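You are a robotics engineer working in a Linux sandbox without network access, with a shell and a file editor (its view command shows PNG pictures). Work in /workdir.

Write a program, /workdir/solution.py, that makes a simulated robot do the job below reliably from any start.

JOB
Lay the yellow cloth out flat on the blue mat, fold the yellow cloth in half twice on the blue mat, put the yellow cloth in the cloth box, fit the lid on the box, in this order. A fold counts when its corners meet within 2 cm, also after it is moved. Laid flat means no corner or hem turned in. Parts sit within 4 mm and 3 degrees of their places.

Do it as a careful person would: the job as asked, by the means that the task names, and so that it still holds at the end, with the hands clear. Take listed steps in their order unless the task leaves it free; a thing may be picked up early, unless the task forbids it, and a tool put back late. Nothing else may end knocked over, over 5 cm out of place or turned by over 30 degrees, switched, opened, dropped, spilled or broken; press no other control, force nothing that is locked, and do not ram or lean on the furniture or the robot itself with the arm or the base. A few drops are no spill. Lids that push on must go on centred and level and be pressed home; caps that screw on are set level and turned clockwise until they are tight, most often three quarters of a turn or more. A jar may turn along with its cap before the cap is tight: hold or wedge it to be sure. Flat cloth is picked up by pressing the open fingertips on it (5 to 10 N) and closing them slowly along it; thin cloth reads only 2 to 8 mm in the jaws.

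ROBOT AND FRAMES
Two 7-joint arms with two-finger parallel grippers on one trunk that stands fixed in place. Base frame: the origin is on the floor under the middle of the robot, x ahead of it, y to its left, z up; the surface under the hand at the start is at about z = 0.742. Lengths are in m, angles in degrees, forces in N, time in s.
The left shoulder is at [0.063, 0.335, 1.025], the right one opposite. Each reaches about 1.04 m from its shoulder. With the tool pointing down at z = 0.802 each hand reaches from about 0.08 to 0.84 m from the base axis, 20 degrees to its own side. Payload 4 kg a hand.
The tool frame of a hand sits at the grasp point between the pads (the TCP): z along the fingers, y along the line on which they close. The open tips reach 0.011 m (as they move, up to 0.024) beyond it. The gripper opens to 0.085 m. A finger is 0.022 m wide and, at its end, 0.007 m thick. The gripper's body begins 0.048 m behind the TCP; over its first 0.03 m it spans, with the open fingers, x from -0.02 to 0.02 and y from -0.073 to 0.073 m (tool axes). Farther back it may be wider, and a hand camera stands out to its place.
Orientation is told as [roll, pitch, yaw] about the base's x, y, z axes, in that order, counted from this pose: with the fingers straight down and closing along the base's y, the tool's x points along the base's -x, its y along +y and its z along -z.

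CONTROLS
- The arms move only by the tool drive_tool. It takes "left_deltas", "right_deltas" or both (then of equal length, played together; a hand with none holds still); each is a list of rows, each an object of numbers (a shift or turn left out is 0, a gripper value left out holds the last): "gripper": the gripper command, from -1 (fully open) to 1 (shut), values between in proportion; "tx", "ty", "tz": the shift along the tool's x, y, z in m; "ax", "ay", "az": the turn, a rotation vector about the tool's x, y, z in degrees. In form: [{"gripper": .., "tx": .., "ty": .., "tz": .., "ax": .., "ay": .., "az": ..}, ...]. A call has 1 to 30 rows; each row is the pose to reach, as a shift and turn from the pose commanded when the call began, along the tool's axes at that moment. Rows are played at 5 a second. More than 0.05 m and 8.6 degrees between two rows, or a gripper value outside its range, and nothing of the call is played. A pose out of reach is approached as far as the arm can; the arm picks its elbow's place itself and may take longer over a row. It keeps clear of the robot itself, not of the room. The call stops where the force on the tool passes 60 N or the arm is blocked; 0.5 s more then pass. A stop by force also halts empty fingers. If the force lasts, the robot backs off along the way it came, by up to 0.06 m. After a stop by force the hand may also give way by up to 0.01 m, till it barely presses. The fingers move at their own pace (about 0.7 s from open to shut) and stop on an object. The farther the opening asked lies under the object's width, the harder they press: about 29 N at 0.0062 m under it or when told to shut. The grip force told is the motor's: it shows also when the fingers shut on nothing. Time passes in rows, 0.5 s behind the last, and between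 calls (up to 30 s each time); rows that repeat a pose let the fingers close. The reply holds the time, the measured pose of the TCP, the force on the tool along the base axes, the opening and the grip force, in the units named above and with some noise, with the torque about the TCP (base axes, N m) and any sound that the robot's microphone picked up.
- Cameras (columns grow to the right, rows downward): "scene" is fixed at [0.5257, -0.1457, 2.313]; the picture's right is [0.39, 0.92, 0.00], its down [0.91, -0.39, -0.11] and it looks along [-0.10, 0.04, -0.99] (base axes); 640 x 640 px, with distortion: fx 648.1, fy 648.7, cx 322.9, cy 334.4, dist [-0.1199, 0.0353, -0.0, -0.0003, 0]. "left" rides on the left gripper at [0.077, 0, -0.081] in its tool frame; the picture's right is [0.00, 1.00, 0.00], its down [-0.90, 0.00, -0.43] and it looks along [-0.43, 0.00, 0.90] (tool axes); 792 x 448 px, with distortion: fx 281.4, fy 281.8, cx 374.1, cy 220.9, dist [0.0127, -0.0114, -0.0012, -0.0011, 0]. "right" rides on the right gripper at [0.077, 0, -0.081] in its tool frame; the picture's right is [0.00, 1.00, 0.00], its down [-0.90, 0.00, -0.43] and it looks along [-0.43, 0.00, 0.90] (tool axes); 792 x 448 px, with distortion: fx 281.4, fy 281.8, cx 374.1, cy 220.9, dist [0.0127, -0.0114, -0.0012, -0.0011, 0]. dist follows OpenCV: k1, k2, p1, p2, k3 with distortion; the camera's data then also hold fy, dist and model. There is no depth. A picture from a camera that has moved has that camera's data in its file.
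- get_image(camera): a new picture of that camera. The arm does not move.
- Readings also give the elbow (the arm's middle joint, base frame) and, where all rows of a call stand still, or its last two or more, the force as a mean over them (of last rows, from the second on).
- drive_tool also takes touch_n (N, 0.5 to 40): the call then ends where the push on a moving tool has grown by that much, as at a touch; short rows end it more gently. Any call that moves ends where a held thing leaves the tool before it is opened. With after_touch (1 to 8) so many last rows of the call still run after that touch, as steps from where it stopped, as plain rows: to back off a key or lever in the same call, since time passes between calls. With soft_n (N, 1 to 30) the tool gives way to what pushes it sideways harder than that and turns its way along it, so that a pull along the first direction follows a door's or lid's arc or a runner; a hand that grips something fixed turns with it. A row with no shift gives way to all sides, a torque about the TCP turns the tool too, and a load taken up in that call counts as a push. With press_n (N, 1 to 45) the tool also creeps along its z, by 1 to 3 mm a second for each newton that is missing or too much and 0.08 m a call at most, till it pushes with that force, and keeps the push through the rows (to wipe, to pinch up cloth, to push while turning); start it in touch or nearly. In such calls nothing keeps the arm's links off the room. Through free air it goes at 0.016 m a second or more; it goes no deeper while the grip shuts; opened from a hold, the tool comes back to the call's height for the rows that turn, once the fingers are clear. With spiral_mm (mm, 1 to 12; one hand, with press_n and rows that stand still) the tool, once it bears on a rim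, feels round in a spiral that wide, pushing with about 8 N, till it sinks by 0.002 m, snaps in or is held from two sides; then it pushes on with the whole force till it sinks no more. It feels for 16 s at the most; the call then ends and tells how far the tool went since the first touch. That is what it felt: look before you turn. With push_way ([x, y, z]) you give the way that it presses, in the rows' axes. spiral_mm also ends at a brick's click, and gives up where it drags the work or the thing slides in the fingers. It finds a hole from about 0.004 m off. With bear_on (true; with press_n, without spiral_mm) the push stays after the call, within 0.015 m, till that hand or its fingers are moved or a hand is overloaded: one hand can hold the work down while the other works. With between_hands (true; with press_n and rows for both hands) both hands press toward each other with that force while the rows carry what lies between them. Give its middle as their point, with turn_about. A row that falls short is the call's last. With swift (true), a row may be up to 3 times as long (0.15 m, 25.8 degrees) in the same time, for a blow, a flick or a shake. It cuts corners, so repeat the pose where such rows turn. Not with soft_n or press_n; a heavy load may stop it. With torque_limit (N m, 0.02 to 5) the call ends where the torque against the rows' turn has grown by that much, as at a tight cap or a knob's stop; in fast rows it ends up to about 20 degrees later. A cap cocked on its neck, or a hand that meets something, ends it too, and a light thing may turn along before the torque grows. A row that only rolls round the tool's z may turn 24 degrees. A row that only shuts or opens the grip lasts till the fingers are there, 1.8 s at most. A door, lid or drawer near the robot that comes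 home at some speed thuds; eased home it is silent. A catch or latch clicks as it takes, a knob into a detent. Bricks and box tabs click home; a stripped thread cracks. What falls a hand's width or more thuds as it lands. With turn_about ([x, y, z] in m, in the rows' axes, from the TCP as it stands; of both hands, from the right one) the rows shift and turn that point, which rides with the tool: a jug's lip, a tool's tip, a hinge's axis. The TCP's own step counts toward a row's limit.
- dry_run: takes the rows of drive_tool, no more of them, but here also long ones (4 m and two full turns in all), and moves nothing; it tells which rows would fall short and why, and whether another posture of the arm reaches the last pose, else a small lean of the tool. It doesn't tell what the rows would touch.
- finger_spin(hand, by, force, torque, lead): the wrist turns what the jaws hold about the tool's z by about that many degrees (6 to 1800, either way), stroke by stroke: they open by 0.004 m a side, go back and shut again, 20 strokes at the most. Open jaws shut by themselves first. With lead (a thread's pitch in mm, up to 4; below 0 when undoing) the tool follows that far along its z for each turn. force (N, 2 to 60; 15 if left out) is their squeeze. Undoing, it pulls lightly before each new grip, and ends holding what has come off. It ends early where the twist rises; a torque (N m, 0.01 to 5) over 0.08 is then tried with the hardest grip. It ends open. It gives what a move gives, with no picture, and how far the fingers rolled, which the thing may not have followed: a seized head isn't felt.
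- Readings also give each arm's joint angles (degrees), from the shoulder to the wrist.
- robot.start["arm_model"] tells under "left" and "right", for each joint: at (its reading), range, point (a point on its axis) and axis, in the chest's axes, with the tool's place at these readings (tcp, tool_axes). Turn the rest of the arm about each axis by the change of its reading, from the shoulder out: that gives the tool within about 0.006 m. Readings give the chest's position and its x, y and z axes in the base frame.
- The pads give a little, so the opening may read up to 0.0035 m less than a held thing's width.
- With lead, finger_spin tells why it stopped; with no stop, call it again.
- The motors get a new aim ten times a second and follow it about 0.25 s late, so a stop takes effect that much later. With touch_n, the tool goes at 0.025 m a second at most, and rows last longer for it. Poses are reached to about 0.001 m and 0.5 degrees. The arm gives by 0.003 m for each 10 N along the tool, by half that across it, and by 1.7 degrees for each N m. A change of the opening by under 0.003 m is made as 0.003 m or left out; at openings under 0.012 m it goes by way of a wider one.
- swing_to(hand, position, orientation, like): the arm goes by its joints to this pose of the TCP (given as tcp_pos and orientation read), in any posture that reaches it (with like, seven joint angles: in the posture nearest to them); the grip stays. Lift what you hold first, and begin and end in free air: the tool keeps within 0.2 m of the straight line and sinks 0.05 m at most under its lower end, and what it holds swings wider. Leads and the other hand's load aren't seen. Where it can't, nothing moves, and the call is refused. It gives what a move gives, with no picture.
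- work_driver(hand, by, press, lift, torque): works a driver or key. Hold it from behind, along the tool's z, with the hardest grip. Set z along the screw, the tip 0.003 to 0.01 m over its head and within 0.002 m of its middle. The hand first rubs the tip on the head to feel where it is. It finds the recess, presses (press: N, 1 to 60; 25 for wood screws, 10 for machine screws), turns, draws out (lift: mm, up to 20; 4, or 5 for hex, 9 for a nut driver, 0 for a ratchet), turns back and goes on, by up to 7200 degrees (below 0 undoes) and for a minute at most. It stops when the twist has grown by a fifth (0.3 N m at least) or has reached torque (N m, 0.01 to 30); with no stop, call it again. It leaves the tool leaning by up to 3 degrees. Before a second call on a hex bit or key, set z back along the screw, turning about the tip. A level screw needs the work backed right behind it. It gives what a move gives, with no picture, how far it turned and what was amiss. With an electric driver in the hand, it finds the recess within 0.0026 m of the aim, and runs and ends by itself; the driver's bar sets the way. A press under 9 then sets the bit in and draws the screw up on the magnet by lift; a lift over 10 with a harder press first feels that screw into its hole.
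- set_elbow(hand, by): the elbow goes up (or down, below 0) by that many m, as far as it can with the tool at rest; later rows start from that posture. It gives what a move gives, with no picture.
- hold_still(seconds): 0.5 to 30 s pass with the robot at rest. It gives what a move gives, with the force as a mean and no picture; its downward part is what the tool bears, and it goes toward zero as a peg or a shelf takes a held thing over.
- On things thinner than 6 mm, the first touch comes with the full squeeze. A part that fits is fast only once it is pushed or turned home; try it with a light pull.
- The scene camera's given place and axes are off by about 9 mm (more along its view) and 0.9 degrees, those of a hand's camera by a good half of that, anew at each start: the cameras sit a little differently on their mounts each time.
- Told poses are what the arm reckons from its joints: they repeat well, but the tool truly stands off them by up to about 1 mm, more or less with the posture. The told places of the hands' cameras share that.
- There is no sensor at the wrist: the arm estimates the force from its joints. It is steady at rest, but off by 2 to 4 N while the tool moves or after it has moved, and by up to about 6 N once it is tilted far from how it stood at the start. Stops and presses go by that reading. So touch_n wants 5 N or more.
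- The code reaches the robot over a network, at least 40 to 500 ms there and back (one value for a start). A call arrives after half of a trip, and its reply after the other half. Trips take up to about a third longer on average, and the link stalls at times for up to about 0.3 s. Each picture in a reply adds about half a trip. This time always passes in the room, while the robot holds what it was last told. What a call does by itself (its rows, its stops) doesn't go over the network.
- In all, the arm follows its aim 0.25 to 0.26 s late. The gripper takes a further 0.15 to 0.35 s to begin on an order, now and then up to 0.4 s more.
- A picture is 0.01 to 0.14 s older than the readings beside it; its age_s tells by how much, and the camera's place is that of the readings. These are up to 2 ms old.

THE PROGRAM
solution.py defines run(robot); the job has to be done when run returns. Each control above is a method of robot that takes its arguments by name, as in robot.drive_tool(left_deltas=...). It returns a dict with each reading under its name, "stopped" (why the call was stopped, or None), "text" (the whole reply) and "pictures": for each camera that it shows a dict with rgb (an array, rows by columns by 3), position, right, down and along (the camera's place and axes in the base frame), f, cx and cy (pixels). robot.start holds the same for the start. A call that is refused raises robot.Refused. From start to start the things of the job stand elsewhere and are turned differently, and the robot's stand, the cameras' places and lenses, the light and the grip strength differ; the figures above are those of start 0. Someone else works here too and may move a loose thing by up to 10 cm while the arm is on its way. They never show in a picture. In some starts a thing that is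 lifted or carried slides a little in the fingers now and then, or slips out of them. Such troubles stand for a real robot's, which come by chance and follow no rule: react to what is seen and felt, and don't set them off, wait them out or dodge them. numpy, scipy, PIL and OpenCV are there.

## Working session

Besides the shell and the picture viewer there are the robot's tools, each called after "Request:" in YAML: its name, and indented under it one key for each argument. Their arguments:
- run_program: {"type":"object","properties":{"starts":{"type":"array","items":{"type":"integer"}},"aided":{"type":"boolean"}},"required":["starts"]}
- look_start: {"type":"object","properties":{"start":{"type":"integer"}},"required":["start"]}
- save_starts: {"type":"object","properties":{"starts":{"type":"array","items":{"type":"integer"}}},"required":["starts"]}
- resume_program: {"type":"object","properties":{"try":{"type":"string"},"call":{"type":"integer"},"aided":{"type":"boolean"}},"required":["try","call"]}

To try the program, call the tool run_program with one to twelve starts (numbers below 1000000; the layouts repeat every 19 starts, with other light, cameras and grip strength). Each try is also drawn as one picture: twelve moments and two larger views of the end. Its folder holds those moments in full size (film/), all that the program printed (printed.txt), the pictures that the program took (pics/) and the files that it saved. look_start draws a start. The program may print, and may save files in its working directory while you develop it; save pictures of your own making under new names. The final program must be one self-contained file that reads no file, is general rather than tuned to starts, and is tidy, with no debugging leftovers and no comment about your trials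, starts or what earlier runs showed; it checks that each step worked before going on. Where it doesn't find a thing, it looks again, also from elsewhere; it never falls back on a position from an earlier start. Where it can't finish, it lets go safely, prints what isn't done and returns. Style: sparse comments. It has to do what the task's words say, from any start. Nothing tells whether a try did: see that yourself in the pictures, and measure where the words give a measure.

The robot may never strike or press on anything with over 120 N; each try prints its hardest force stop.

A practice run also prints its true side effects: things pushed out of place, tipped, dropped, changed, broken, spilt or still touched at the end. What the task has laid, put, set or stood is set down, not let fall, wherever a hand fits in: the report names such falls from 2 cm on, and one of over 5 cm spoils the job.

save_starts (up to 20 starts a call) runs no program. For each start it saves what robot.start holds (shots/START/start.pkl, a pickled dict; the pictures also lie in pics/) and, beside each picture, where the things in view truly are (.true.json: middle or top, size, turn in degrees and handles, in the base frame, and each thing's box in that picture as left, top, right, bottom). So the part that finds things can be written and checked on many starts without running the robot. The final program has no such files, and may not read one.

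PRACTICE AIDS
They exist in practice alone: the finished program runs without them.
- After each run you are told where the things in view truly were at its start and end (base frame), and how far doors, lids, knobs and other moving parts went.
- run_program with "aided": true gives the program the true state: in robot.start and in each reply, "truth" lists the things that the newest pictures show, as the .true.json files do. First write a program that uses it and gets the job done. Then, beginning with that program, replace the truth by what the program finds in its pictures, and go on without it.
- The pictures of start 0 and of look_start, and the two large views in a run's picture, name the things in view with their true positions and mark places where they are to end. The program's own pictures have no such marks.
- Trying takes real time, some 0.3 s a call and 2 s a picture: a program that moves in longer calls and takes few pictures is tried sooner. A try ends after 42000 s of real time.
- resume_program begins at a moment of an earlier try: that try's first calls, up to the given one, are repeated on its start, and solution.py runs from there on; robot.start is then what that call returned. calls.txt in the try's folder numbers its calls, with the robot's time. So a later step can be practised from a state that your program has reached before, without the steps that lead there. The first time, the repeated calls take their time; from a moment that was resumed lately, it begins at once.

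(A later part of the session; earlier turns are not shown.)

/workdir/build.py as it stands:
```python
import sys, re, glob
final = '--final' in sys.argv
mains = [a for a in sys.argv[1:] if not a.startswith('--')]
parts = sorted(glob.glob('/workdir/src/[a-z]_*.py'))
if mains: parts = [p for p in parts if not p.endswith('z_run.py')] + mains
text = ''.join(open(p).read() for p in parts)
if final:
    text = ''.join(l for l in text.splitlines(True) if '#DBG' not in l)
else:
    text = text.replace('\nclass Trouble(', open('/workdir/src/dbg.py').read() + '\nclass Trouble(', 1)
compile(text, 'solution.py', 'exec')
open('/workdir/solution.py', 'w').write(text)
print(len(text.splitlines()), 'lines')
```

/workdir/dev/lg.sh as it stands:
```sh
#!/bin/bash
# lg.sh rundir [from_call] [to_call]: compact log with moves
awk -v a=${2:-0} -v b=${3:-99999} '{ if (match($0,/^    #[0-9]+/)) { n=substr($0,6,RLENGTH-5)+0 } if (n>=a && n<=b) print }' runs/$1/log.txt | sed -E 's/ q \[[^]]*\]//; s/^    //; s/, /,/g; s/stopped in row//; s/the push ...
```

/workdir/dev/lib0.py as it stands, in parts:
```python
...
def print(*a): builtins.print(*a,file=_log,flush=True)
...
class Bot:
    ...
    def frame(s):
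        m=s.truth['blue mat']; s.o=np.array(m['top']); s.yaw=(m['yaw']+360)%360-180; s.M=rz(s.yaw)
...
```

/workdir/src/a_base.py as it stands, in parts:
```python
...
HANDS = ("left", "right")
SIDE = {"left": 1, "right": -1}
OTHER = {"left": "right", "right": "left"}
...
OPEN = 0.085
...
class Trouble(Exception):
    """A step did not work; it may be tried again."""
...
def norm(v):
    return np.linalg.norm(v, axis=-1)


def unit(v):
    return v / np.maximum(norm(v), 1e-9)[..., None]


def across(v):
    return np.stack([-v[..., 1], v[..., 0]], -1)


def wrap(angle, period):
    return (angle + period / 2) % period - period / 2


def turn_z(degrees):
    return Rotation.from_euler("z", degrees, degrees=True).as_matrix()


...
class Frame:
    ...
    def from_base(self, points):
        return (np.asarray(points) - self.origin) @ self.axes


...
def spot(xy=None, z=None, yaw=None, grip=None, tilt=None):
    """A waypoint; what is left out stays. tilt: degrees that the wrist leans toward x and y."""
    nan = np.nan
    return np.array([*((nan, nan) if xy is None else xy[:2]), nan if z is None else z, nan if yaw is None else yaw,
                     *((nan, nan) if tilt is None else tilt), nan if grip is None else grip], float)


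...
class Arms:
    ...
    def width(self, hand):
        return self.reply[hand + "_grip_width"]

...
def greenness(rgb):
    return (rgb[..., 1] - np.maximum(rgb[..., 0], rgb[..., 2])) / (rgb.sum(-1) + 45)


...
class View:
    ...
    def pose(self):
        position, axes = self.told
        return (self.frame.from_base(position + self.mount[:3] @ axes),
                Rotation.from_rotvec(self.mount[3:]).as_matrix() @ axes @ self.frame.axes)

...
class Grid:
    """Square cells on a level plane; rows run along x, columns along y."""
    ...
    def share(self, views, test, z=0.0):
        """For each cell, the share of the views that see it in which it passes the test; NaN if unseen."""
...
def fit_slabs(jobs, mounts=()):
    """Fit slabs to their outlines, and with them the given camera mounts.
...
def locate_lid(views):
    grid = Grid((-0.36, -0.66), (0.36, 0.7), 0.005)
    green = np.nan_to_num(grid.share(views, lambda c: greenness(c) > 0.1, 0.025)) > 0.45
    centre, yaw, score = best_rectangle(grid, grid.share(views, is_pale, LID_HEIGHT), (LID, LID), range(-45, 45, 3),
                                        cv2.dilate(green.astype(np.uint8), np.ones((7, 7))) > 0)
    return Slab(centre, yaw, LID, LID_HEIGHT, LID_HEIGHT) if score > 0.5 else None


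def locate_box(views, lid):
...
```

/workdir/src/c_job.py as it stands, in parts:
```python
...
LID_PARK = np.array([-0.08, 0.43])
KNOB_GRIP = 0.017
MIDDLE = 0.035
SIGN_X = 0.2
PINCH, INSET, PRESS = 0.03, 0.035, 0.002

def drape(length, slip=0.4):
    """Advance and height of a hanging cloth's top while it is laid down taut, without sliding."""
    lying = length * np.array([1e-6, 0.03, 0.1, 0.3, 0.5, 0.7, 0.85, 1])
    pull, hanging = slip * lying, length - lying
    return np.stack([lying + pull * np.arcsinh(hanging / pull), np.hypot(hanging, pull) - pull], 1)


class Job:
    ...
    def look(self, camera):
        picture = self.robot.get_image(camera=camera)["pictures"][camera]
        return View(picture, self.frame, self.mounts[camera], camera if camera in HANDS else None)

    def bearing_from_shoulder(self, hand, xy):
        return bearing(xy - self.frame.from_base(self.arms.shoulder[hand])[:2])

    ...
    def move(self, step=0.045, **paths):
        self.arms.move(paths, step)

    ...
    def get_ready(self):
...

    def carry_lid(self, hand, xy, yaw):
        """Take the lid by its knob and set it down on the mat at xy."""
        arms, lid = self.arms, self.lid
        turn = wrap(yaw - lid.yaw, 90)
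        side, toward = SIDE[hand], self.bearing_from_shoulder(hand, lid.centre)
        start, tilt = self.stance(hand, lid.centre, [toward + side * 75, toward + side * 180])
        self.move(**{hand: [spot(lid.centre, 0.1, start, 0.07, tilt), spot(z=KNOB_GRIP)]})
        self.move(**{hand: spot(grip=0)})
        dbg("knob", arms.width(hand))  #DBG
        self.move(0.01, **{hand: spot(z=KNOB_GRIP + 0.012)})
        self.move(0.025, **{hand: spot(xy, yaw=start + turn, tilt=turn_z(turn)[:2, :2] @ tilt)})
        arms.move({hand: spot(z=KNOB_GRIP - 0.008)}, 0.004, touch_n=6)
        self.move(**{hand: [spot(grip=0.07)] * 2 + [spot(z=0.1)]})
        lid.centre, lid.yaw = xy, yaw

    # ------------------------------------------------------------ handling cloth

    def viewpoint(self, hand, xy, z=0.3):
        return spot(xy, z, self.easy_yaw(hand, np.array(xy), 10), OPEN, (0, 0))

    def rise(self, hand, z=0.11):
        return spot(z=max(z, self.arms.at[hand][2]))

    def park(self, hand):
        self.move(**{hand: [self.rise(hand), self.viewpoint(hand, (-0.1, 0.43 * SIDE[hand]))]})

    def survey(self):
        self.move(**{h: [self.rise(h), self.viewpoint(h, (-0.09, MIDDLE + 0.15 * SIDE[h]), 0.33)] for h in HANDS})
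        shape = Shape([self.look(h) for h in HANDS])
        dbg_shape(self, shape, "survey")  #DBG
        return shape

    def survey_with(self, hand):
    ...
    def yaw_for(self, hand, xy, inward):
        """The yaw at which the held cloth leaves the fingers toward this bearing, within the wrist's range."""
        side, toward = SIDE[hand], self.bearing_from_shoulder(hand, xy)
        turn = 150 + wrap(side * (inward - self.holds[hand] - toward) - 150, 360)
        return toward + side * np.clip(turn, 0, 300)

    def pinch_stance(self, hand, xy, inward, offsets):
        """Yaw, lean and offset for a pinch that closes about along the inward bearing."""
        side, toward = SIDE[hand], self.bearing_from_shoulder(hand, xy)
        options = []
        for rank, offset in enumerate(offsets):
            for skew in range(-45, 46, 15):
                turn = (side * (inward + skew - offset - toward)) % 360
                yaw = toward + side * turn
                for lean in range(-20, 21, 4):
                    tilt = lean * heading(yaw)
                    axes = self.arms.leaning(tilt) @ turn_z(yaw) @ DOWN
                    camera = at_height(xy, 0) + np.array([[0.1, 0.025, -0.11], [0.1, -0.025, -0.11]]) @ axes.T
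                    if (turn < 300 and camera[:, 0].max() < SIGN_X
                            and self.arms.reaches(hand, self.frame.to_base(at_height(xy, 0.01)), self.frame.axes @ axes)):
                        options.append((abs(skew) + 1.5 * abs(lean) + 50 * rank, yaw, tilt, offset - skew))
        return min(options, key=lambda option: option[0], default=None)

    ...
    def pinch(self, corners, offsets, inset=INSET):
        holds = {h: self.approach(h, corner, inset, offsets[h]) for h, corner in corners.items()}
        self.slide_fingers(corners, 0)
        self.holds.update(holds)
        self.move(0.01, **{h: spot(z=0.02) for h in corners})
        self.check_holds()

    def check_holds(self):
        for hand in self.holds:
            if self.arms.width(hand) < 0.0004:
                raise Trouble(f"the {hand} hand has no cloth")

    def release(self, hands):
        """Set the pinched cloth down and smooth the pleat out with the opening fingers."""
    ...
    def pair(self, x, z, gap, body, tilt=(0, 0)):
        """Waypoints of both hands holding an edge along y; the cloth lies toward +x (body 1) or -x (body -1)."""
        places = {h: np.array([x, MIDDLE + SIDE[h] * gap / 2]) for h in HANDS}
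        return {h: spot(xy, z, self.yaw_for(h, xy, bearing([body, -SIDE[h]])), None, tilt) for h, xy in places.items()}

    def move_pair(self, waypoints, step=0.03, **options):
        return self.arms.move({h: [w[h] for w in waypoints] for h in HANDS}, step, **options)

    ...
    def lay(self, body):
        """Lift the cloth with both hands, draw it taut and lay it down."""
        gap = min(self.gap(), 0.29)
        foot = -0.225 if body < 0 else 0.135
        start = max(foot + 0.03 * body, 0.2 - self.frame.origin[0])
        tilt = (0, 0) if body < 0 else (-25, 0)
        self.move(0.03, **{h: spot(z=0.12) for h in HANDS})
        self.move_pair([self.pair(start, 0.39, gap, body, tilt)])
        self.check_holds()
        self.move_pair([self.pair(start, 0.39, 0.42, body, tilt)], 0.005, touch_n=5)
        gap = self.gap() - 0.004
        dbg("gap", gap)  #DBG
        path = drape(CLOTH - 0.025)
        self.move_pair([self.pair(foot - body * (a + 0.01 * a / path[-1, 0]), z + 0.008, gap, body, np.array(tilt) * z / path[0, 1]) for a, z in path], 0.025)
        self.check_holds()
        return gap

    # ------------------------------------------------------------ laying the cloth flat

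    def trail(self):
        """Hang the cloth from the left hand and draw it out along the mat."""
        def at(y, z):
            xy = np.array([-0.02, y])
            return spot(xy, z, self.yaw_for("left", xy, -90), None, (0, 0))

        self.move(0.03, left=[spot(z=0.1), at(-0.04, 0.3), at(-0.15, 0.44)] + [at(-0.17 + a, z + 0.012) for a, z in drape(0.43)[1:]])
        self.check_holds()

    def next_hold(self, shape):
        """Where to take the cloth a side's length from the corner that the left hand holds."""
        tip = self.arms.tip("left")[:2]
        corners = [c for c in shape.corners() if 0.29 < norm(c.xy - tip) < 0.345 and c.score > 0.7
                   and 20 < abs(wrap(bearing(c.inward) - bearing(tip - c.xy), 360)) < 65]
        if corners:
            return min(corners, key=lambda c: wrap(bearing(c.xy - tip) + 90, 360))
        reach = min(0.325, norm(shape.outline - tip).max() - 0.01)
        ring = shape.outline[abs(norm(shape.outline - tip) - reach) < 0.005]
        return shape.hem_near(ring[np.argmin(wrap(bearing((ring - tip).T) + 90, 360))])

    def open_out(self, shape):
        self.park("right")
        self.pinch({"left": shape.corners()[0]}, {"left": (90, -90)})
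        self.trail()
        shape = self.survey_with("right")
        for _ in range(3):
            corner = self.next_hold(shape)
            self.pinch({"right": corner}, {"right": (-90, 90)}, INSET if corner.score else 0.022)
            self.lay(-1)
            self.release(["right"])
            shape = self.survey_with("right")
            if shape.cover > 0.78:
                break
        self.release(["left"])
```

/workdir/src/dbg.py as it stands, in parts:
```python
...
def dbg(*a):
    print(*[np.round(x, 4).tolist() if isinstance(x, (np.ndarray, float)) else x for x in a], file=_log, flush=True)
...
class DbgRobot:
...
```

View /tmp/a.png

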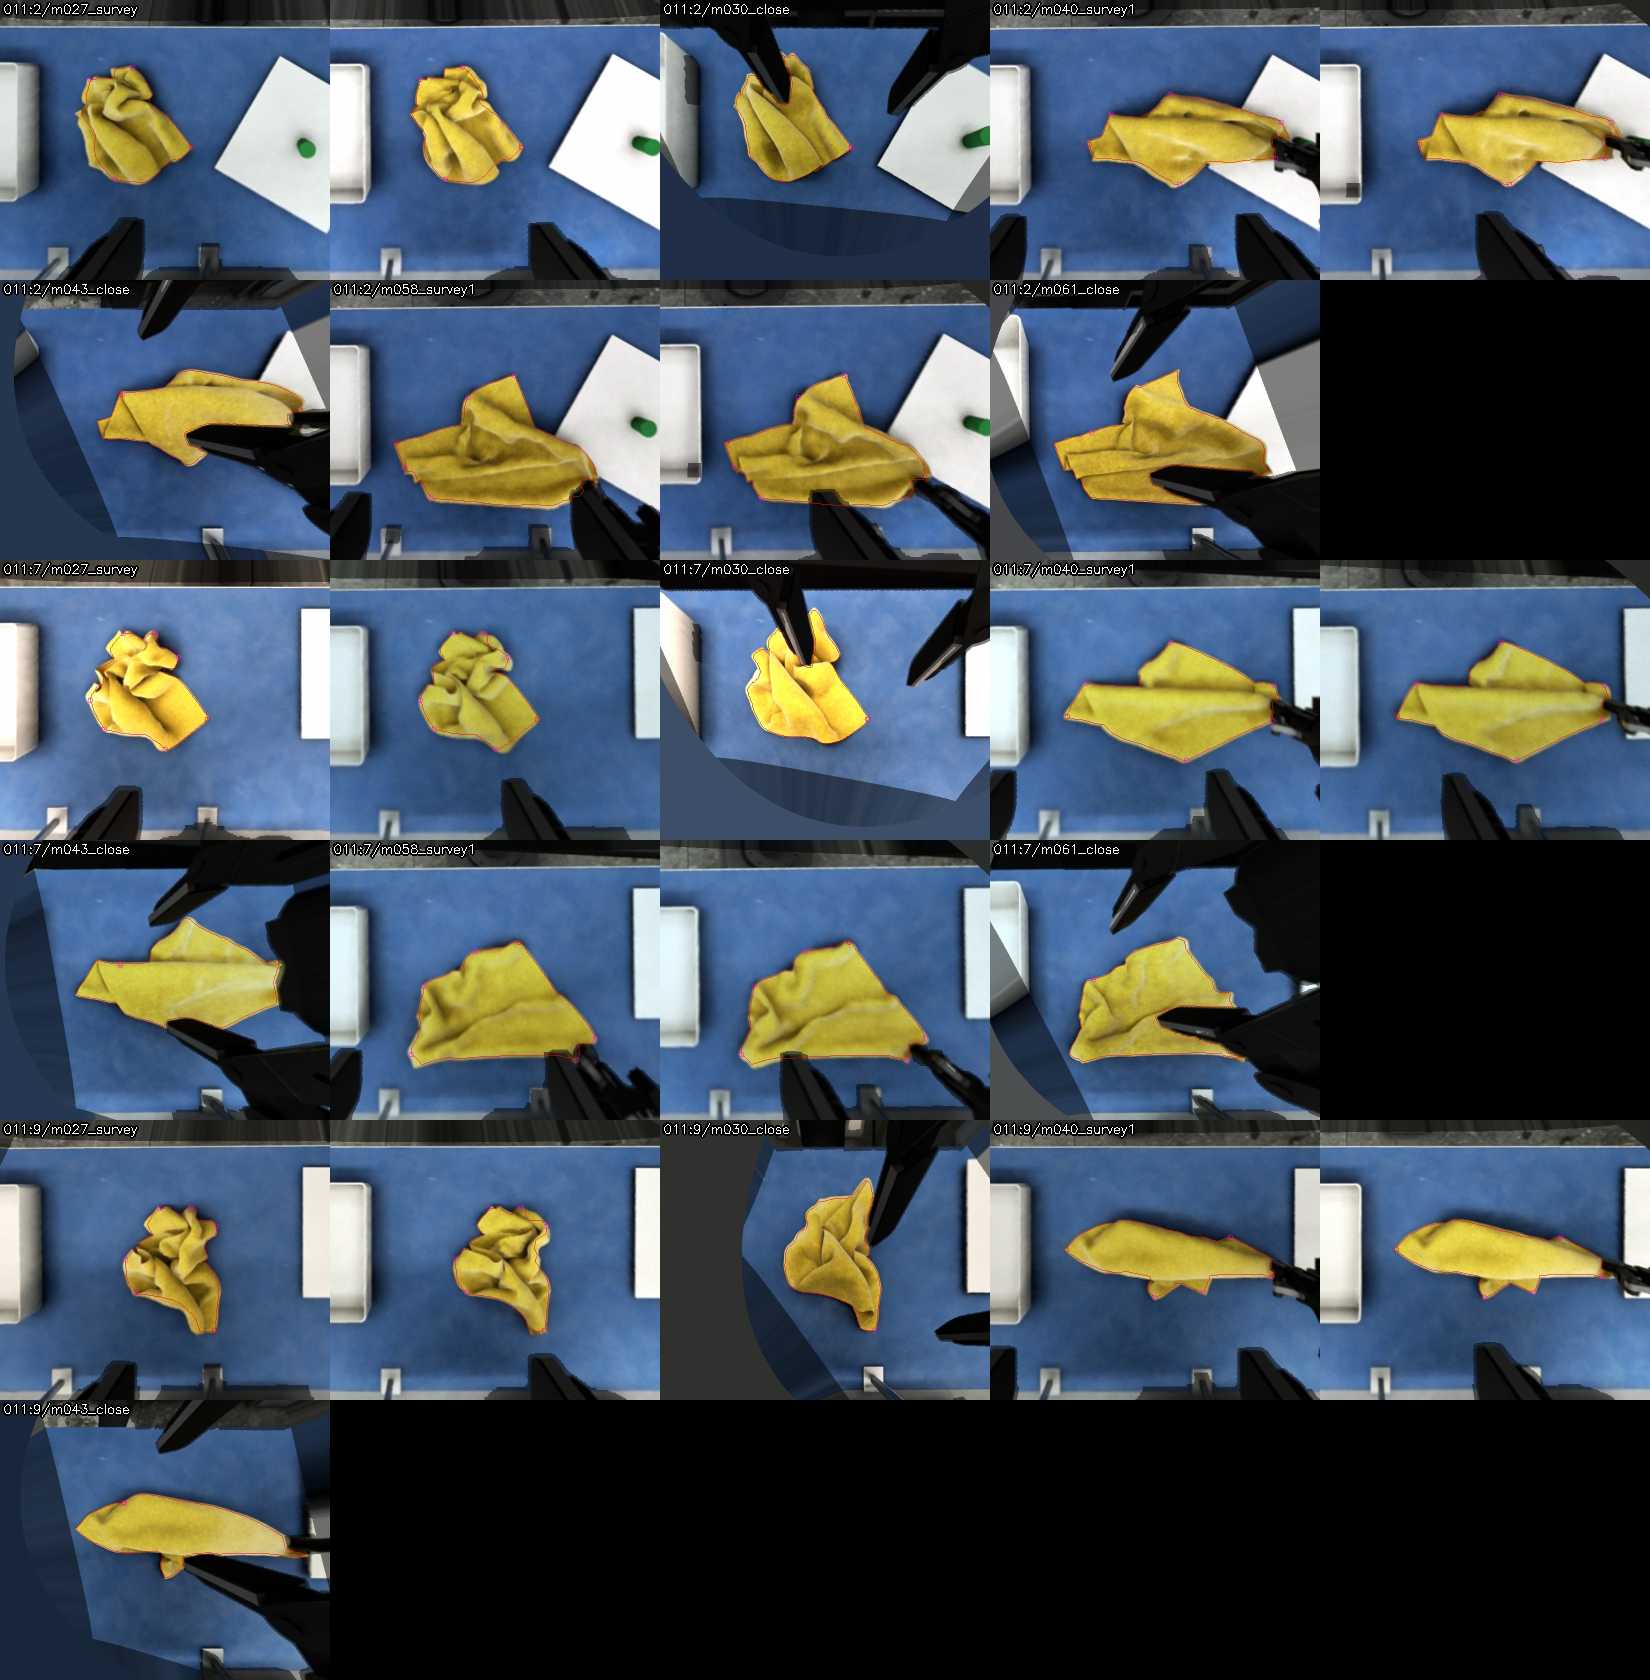

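```bash
cd /workdir && ls runs/011_start2/film; grep -v "^    #" runs/011_start2/log.txt | head -8 | cut -c1-200; sed -n 17,24p runs/011_start2/calls.txt | cut -c1-200; python3 dev/mont.py 330 runs/011_start2/pics/0{2[0-9],3[0-9]}_left.png runs/011_start7/pics/04[0-9]_right.png
```

```text
00_0s.png
01_7s.png
02_20s.png
03_29s.png
04_42s.png
05_55s.png
06_69s.png
07_87s.png
08_101s.png
09_108s.png
10_121s.png
11_131s.png
mat coarse [0.536, -0.02] 0.0
mat coarse2 [0.544, -0.012] 0.0
mat [0.5396, -0.014] -0.7555 [0.7592592592592593] {'name': 'blue mat', 'top': [0.538, -0.014, 0.742], 'size': [0.487, 1.02], 'yaw': 179.0}
calib left [1.0] [0.0006, 0.0037, 0.0015, -0.0073, 0.0005, 0.0003] [-0.0208, 0.3132] -29.8226 [0.2542, 0.2542]
calib right [1.0] [-0.0006, 0.0022, 0.0064, -0.0083, 0.0005, 0.0] [-0.048, -0.3441] 0.6047 [0.2502, 0.2502]
  TRUE box lid [-0.0208, 0.3137, 0.019] yaw -29.2 tilt 0
  TRUE cloth box [-0.0481, -0.3447, 0.022] yaw -0.2 tilt 0
knob 0.0283
17 20.5 s get_image
18 20.6 s get_image
19 23.3 s drive_tool
20 28.8 s drive_tool
21 29.8 s drive_tool
22 31.6 s drive_tool
23 33.1 s drive_tool
24 35.1 s drive_tool
```

View /workdir/runs/011_start7/film.png

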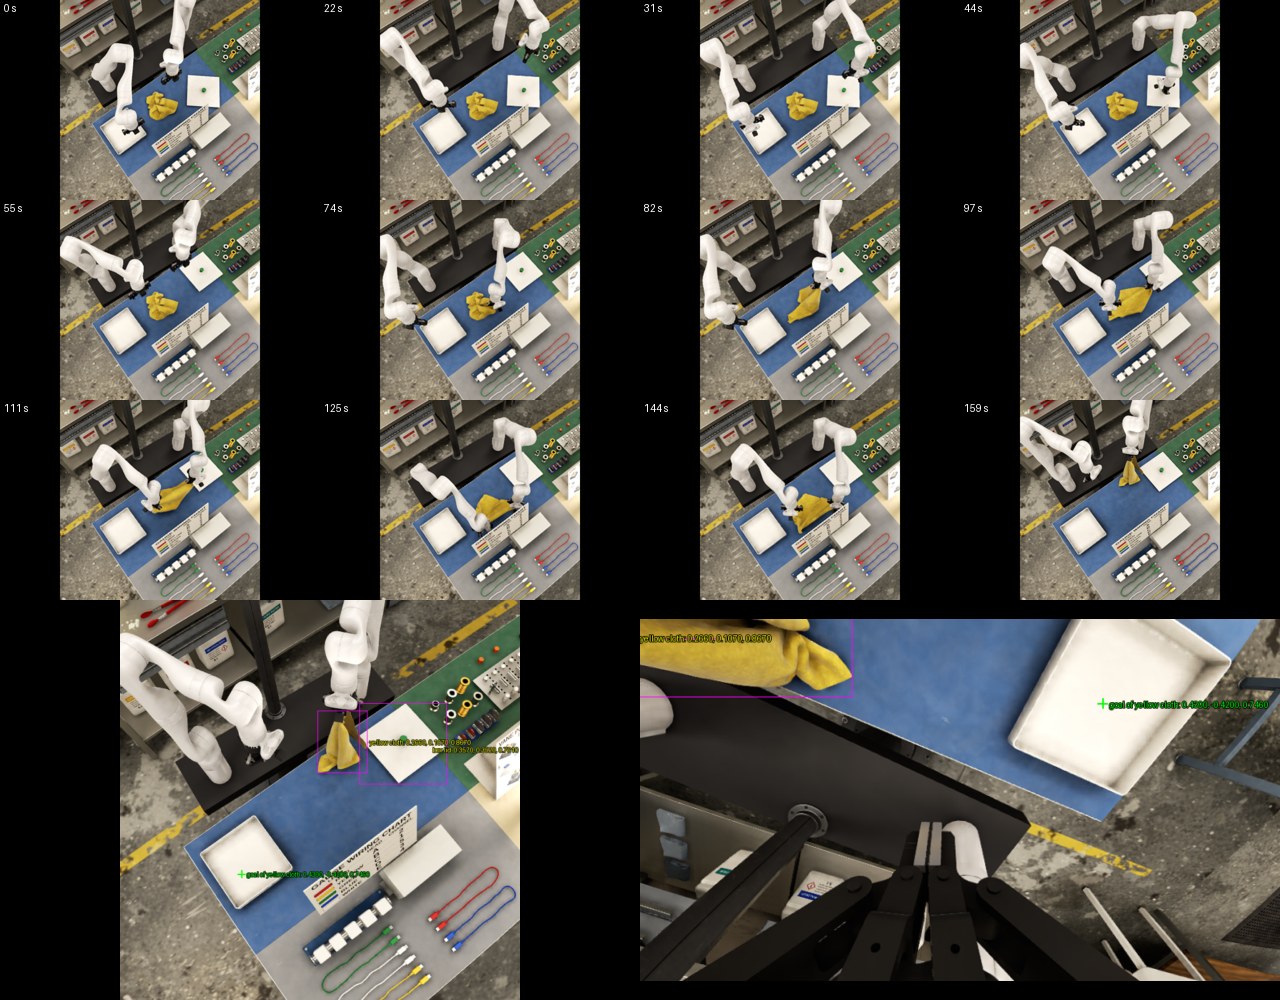

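View /tmp/a.png

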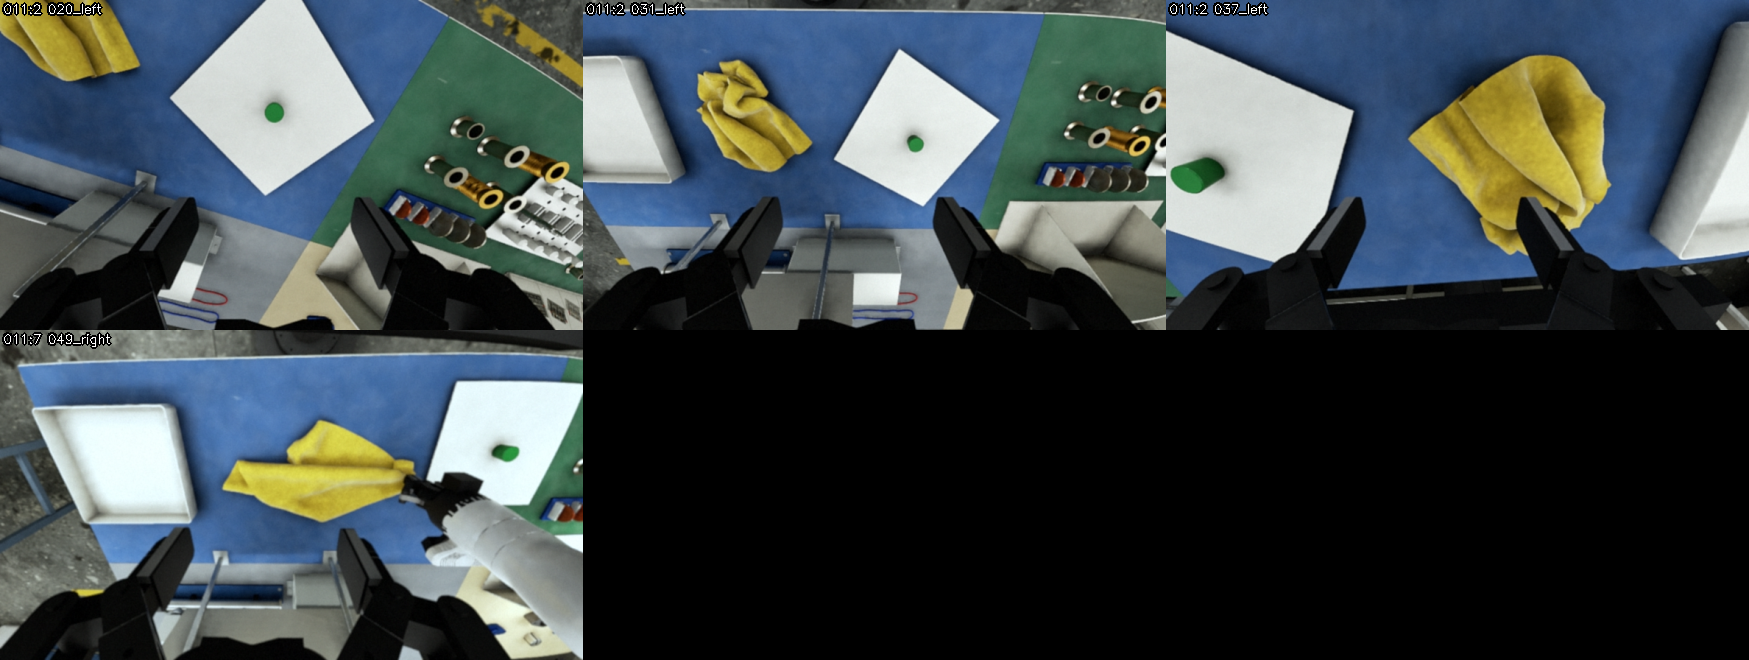

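```bash
cd /workdir && python3 - <<'EOF'
import cv2,numpy as np
ims=[]
for f in ['runs/011_start2/film/02_20s.png','runs/011_start2/film/03_29s.png','runs/011_start2/film/04_42s.png']:
    im=cv2.imread(f); print(im.shape); ims.append(im)
a=np.hstack(ims)
ims=[cv2.imread(f'runs/011_start2/film/{f}.png') for f in ('05_55s','06_69s','07_87s')]
cv2.imwrite('/tmp/a.png',np.vstack([a,np.hstack(ims)]))
EOF
dev/lg.sh 011_start7 28 | grep -v "^ *File\|^ *[~^]\|^self\|^job" | grep "TRUE\|survey\|gap\|#3[3-6]\|#4[6-9]\|#6[3-9]"; dev/lg.sh 011_start9 28 | grep "TRUE\|survey\|gap\|#3[3-6]\|#4[5-9]"
```

```text
(400, 640, 3)
(400, 640, 3)
(400, 640, 3)
#33 t=73.5 l [0.0147,0.0805,0.0001] err 0.0015 yaw 170 F [1.4,1.4,4.5] w 0.0016 40.9 
#34 t=74.8 l [0.0139,0.0803,0.0198] err 0.0008 yaw 170 F [1.1,-0.8,-1.4] w 0.0016 40.9 
#35 t=81.6 l [-0.0209,0.1276,0.222] err 0.0017 yaw 180 F [0.5,-0.6,0.5] w 0.0016 41.0 
#36 t=84.3 l [-0.0192,0.2593,0.0117] err 0.0010 yaw 180 F [0.4,-0.2,1.2] w 0.0016 40.7 
[40] survey1 cover 0.460 corners [([0.013,-0.146],116,0.85),([-0.049,0.268],-49,0.64),([-0.136,0.062],16,0.63),([-0.053,-0.108],25,0.6),([0.101,0.092],-176,0.38),([0.021,0.264],-127,0.34)]
  TRUE cloth [[-0.104,0.07,0.001],[0.006,-0.149,0.001],[-0.003,0.059,0.001],[-0.025,0.281,0.001]] open 0.45 top 0.041
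#46 t=107.2 r [-0.0319,-0.0624,0.001] err 0.0017 yaw -260 F [-0.6,0.7,4.9] w 0.0016 40.6 
#47 t=108.5 r [-0.0317,-0.0626,0.0201] err 0.0009 yaw -260 F [0.7,1.5,-1.3] w 0.0016 40.6 
#48 t=110.7 l [-0.0194,0.2591,0.1193] err 0.0012 yaw 180 F [1.0,-0.7,-0.1] w 0.0016 41.0 
#48 t=110.7 r [-0.0314,-0.0628,0.1193] err 0.0009 yaw -260 F [1.2,0.9,-0.7] w 0.0016 40.7 
#49 t=115.2 l [-0.2557,0.1814,0.3895] err 0.0016 yaw 135 F [2.8,-0.6,-1.2] w 0.0016 41.1 
#49 t=115.2 r [-0.2562,-0.1097,0.3892] err 0.0015 yaw -120 F [1.6,0.7,-1.9] w 0.0016 40.6 
gap 0.3278
[58] survey1 cover 0.484 corners [([-0.096,0.078],-19,0.64),([0.128,-0.138],113,0.61),([-0.008,-0.112],56,0.45),([0.097,0.23],-101,0.31),([-0.077,-0.01],26,0.31),([0.14,0.192],-157,0.22)]
  TRUE cloth [[-0.068,0.054,0.001],[0.071,-0.1,0.001],[0.013,-0.046,0.0],[0.112,0.205,0.0]] open 0.46 top 0.047
#63 t=149.1 r [-0.001,-0.083,0.0001] err 0.0161 yaw -242 F [1.0,0.5,1.7] w 0.0301 0.1  5 (right hand): the force on the tool changed by as much as was asked; the commanded pose now l
#64 t=152.5 r [-0.0012,-0.0831,0.0001] err 0.0010 yaw -242 F [0.8,1.0,2.4] w 0.0004 40.4 
#65 t=153.8 r [-0.0013,-0.0834,0.0204] err 0.0006 yaw -242 F [1.4,0.7,-1.1] w 0.0004 41.3 
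#66 t=155.4 l [0.1099,0.1993,0.1208] err 0.0010 yaw 135 F [1.9,0.1,-1.3] w 0.0016 40.5 
#66 t=155.4 r [-0.0013,-0.0839,0.1204] err 0.0010 yaw -242 F [1.6,1.3,-0.5] w 0.0004 40.8 
#67 t=158.8 l [-0.1829,0.1855,0.335] err 0.0907 yaw 135 F [1.5,-0.2,-1.8] w 0.0016 41.0  13 (right hand): the held thing left the tool; the commanded pose is now the measured one
#67 t=158.8 r [-0.2043,-0.1058,0.3357] err 0.0744 yaw -135 F [2.4,1.4,-0.7] w 0.0 33.0  13 (right hand): the held thing left the tool; the commanded pose is now the measured one
#33 t=51.6 l [0.0921,0.1107,0.0008] err 0.0017 yaw 126 F [0.0,-0.7,1.6] w 0.0024 12.6 
#34 t=52.9 l [0.0917,0.1111,0.0194] err 0.0012 yaw 126 F [-0.3,-0.4,-1.6] w 0.0024 12.3 
#35 t=59.6 l [-0.0213,0.0852,0.2661] err 0.0016 yaw 180 F [0.8,-0.1,-0.1] w 0.0024 12.0 
#36 t=62.6 l [-0.0194,0.2602,0.0108] err 0.0014 yaw 180 F [0.2,-1.5,-0.9] w 0.0024 12.4 
[40] survey1 cover 0.290 corners [([-0.041,-0.148],94,0.87),([0.054,0.028],163,0.74),([0.044,0.126],-163,0.71),([0.013,0.262],-137,0.51),([-0.066,0.18],-8,0.3)]
  TRUE cloth [[0.057,0.03,0.001],[-0.041,-0.149,0.001],[0.047,0.132,0.001],[-0.014,0.286,0.006]] open 0.31 top 0.062
#45 t=80.4 r [-0.0737,-0.0487,0.0004] err 0.0164 yaw -257 F [-1.4,-0.4,4.4] w 0.0299 0.5  6 (right hand): the force on the tool changed by as much as was asked; the commanded pose now l
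#46 t=84.6 r [-0.0746,-0.0489,0.0007] err 0.0015 yaw -257 F [-0.7,-1.0,5.3] w 0.0 27.2 
#47 t=85.9 r [-0.0744,-0.0488,0.02] err 0.0007 yaw -257 F [-1.5,-1.1,-0.3] w 0.0 27.1 
job.open_out(job.survey())
```

View /tmp/a.png

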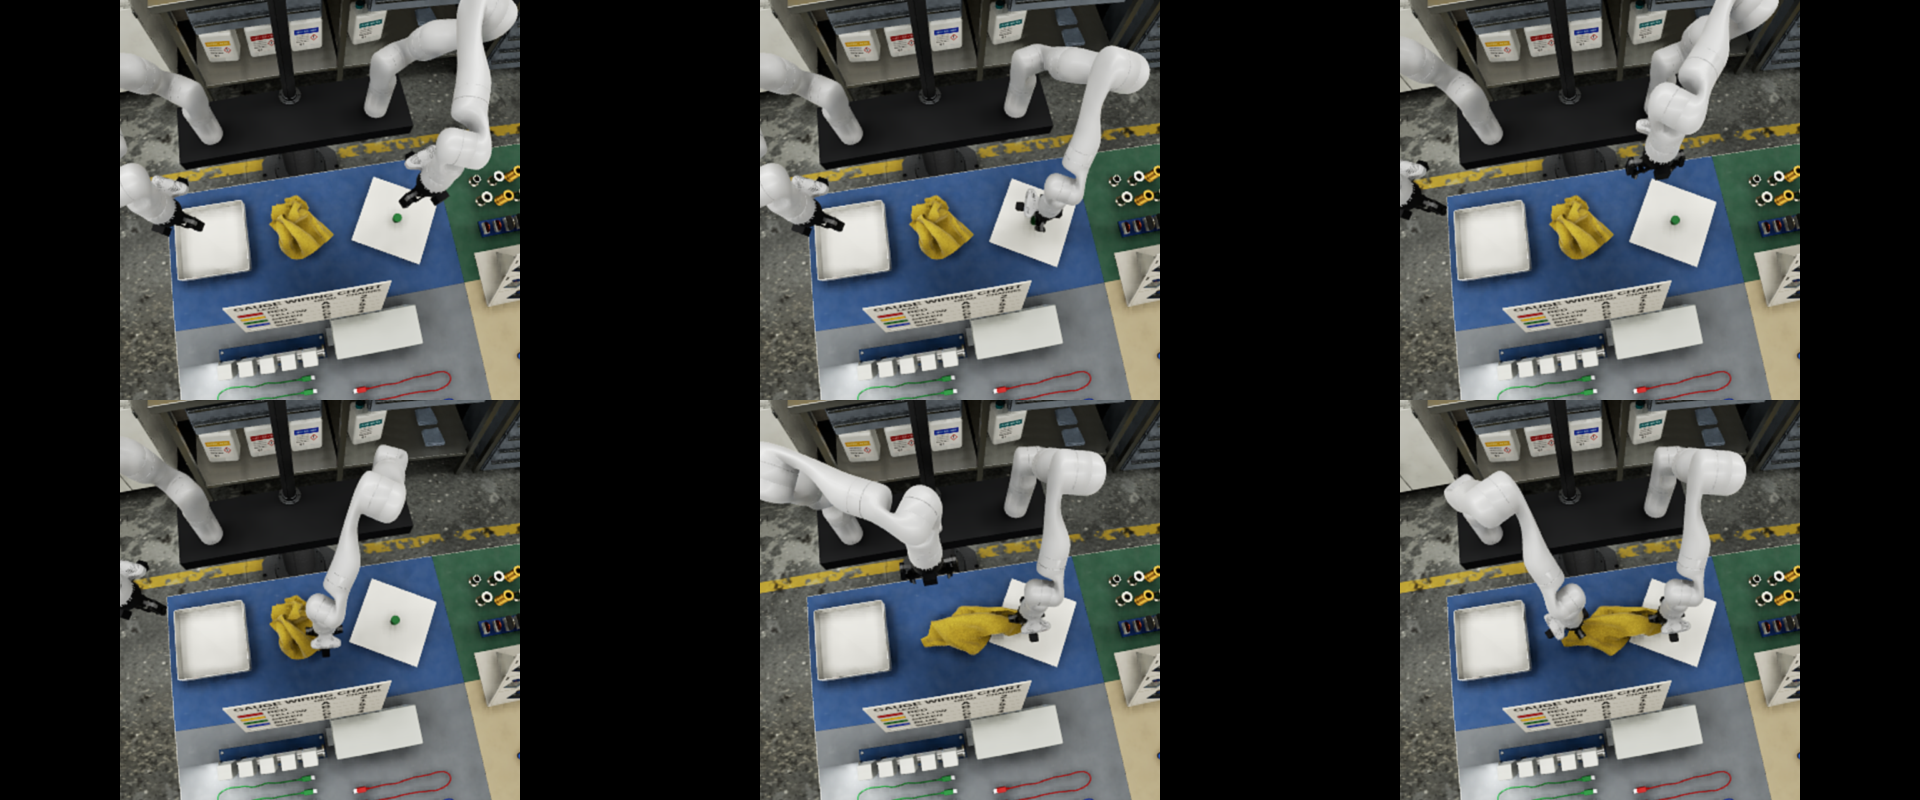

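```bash
cd /workdir && python3 - <<'EOF'
p='src/c_job.py'; s=open(p).read()
a=s.index("    def carry_lid(self"); b=s.index("    # ------------------------------------------------------------ handling cloth")
s=s[:a]+'''    def knob_under(self, hand):
        """Where the knob is, seen from just above it; None if it is not about there."""
        grid = Grid(self.lid.centre - 0.07, self.lid.centre + 0.07, 0.001)
        view = self.look(hand)
        green = np.nan_to_num(grid.share([view], lambda c: greenness(c) > 0.1, KNOB_HEIGHT)).astype(np.float32)
        disc = np.float32(norm(np.stack(np.mgrid[-16:17, -16:17], -1)) < 16)
        fits = cv2.filter2D(green, -1, disc / disc.sum(), borderType=cv2.BORDER_CONSTANT)
        if fits.max() < 0.8:
            return None
        places = grid.xy[fits > fits.max() - 0.03]
        return places[np.argmax(norm(places - view.pose()[0][:2]))]

    def take_lid(self, hand):
        arms, lid, side = self.arms, self.lid, SIDE[hand]
        toward = self.bearing_from_shoulder(hand, lid.centre)
        stance = self.stance(hand, lid.centre, [toward + side * 75, toward + side * 180])
        if stance is None:
            raise Trouble("the lid is out of reach")
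        self.move(**{hand: [self.rise(hand), spot(lid.centre, 0.11, stance[0], OPEN, stance[1]), spot(z=KNOB_HEIGHT + 0.005)]})
        knob = self.knob_under(hand)
        dbg("knob", knob, lid.centre)  #DBG
        if knob is None or norm(knob - lid.centre) > 0.006:
            raise Trouble("the lid is no longer where it was seen")
        if arms.move({hand: spot(z=KNOB_GRIP)}, 0.005, touch_n=8):
            raise Trouble("the fingers met the knob")
        self.move(**{hand: spot(grip=0)})
        self.move(0.01, **{hand: spot(z=KNOB_GRIP + 0.012)})
        if not 0.029 < arms.width(hand) < 0.035:
            raise Trouble("the knob is not in the fingers")

    def measure(self, slab, hand):
        """Look at the box or the lid from above."""
        self.move(**{hand: [self.rise(hand), self.viewpoint(hand, slab.centre, 0.27)]})
        view = self.look(hand)
        found = locate_lid([view]) if slab is self.lid else locate_box([view], self.lid)
        if found is None or fit_slabs([(found, [view], whiteness, 0.15)])[0] < 0.6:
            raise Trouble("the box or its lid is not in sight")
        slab.centre, slab.yaw = found.centre, found.yaw
        dbg("measure", slab.centre, slab.yaw)  #DBG

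    def carry_lid(self, hand, xy, yaw):
        """Take the lid by its knob and set it down on the mat at xy."""
        arms = self.arms
        for _ in range(4):
            try:
                self.take_lid(hand)
                turn, at = wrap(yaw - self.lid.yaw, 90), arms.at[hand]
                self.move(0.025, **{hand: spot(xy, yaw=at[3] + turn, tilt=turn_z(turn)[:2, :2] @ at[4:6])})
                arms.move({hand: spot(z=KNOB_GRIP - 0.004)}, 0.004, touch_n=6)
                self.lid.centre = xy
            except Trouble as trouble:
                dbg("TROUBLE", trouble)  #DBG
                pass
            self.move(**{hand: spot(grip=OPEN)})
            self.measure(self.lid, hand)
            if norm(self.lid.centre - xy) < 0.02 and abs(wrap(self.lid.yaw - yaw, 90)) < 8:
                return
        raise Trouble("the lid could not be moved")

'''+s[b:]
s=s.replace("KNOB_GRIP = 0.017\nMIDDLE = 0.035\n","KNOB_HEIGHT, KNOB_GRIP = 0.038, 0.017\n").replace("MIDDLE","self.middle")
s=s.replace("PINCH, INSET, PRESS = 0.03, 0.035, 0.002","PINCH, INSET, PRESS = 0.03, 0.035, 0.0028")
s=s.replace("range(-45, 46, 15):\n                turn","range(-75, 76, 15):\n                turn").replace("range(-20, 21, 4)","range(-24, 25, 4)")
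s=s.replace("foot = -0.225 if body < 0 else 0.135","foot = -0.225 if body < 0 else 0.13")
s=s.replace("start = max(foot + 0.03 * body, 0.2 - self.frame.origin[0])","start = -0.2 if body < 0 else 0.1")
s=s.replace('''        self.move_pair([self.pair(foot - body * (a + 0.01 * a / path[-1, 0]), z + 0.008, gap, body, np.array(tilt) * z / path[0, 1]) for a, z in path], 0.025)''',
'''        self.move_pair([self.pair(foot + 0.01 * body, 0.37, gap, body, tilt)]
                       + [self.pair(foot - body * (a + 0.01 * a / path[-1, 0]), z + 0.008, gap, body, np.array(tilt) * z / path[0, 1]) for a, z in path], 0.025)''')
s=s[:s.index("    # ------------------------------------------------------------ laying the cloth flat")]
s+='''    # ------------------------------------------------------------ laying the cloth flat

    @property
    def middle(self):
        """The y at which the cloth is laid: between box and lid, and as near the robot's middle as that allows."""
        low = self.box.corners()[:, 1].max() + 0.21
        high = self.lid.corners()[:, 1].min() - 0.22
        return float(np.clip(self.frame.from_base([0.6, 0, 0])[1], low, high)) if low < high else (low + high) / 2

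    def trail(self, hand):
        """Hang the cloth from one hand and draw it out along the mat."""
        side = SIDE[hand]

        def at(way, z):
            xy = np.array([-0.04, 0.04 + side * way])
            return spot(xy, z, self.yaw_for(hand, xy, -90 * side), None, (0, 0))

        rise = [self.rise(hand), at(-0.08, max(0.3, self.arms.at[hand][2])), at(-0.19, 0.44)]
        self.move(0.03, **{hand: rise + [at(a - 0.21, z + 0.012) for a, z in drape(0.43)[1:]]})
        self.check_holds()

    def let_go(self):
        """Bring down whatever cloth the hands still hold, and open them."""
        self.holds = {h: offset for h, offset in self.holds.items() if self.arms.width(h) > 0.0003}
        for h in HANDS:
            if h not in self.holds:
                self.move(**{h: spot(z=self.arms.at[h][2] + 0.02, grip=0.045)})
        if max([self.arms.at[h][2] for h in self.holds], default=0) > 0.04:
            if len(self.holds) == 2:
                self.lay(-1)
            else:
                hand, = self.holds
                self.park(OTHER[hand])
                self.trail(hand)
        if self.holds:
            self.release(list(self.holds))

    def side_tips(self, shape, axis):
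        """Tips that stick out beside the line from the held corner along axis, the most promising first."""
        tip = self.arms.tip("left")[:2]
        tips = [c for c in shape.corners() if 0.16 < norm(c.xy - tip) < 0.35 and (c.xy - tip) @ axis > 0.03]
        return sorted(tips, key=lambda c: -abs((c.xy - tip) @ across(axis)) - 0.15 * c.score)

    def open_out(self, shape):
        """Hold one corner and work toward holding its neighbour too."""
        self.park("right")
        self.pinch({"left": shape.corners()[0]}, {"left": (90, -90)})
        self.trail("left")
        shape = self.survey_with("right")
        tip = self.arms.tip("left")[:2]
        axis = unit(shape.outline[np.argmax(norm(shape.outline - tip))] - tip)
        for _ in range(4):
            corner = next(iter(self.side_tips(shape, axis)), None)
            if corner is None:
                break
            body = 1 if (corner.xy - self.arms.tip("left")[:2]) @ across(axis) < 0 else -1
            dbg("pick", corner.xy, corner.score, "body", body)  #DBG
            self.move(left=spot(tilt=(0, 25)))
            self.pinch({"right": corner}, {"right": (-90, 90)})
            self.lay(body)
            self.release(["right"])
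            shape, axis = self.survey_with("right"), np.array([0.0, -1.0])
            if shape.cover > 0.75:
                break
        self.move(left=spot(tilt=(0, 0)))
        self.release(["left"])

    def edge_to_lift(self, shape):
        """The best two neighbouring corners across the robot's front, and the side on which the cloth lies."""
        corners = [c for c in shape.corners() if c.score > 0.68]
        best, best_score = None, 0
        for left in corners:
            for right in corners:
                along = unit(left.xy - right.xy)
                body = 1 if (shape.centre - left.xy) @ across(along) < 0 else -1
                inner = -body * across(along)
                if (0.29 < norm(left.xy - right.xy) < 0.365 and along[1] > 0.6
                        and left.inward @ unit(inner - along) > 0.9 and right.inward @ unit(inner + along) > 0.9
                        and left.score + right.score > best_score):
                    best, best_score = ({"left": left, "right": right}, body), left.score + right.score
        return best

    def spread(self):
        for _ in range(4):
            try:
                shape = self.survey()
                if shape.cover > 0.965 and min([c.score for c in shape.corners()[:4]]) > 0.85:
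                    return shape
                edge = self.edge_to_lift(shape)
                if edge:
                    dbg("edge", edge[1])  #DBG
                    self.pinch(edge[0], {"left": (90, -90), "right": (-90, 90)} if edge[1] < 0 else {"left": (-90, 90), "right": (90, -90)})
                    self.lay(edge[1])
                    self.release(HANDS)
                else:
                    self.open_out(shape)
            except Trouble as trouble:
                dbg("TROUBLE", trouble)  #DBG
                self.let_go()
        self.survey()
        raise Trouble("the cloth does not lie flat")
'''
open(p,'w').write(s)
EOF
cat > dev/x1.py <<'EOF'

def run(robot):
    robot = DbgRobot(robot); job = Job(robot)
    try:
        job.get_ready()
        job.carry_lid("left", LID_PARK, 0)
        job.spread()
    except Exception:
        dbg(_tb.format_exc()); print(_tb.format_exc()[-60:])
EOF
python3 - <<'EOF'
import numpy as np
# offsets: inward = yaw + offset
for h,inw,off in (("left",-135,90),("right",135,-90),("left",-45,-90),("right",45,90)): print(h,inw,(inw-off)%360)
EOF
python3 build.py dev/x1.py
```

```text
left -135 135
right 135 225
left -45 45
right 45 315
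942 lines
```

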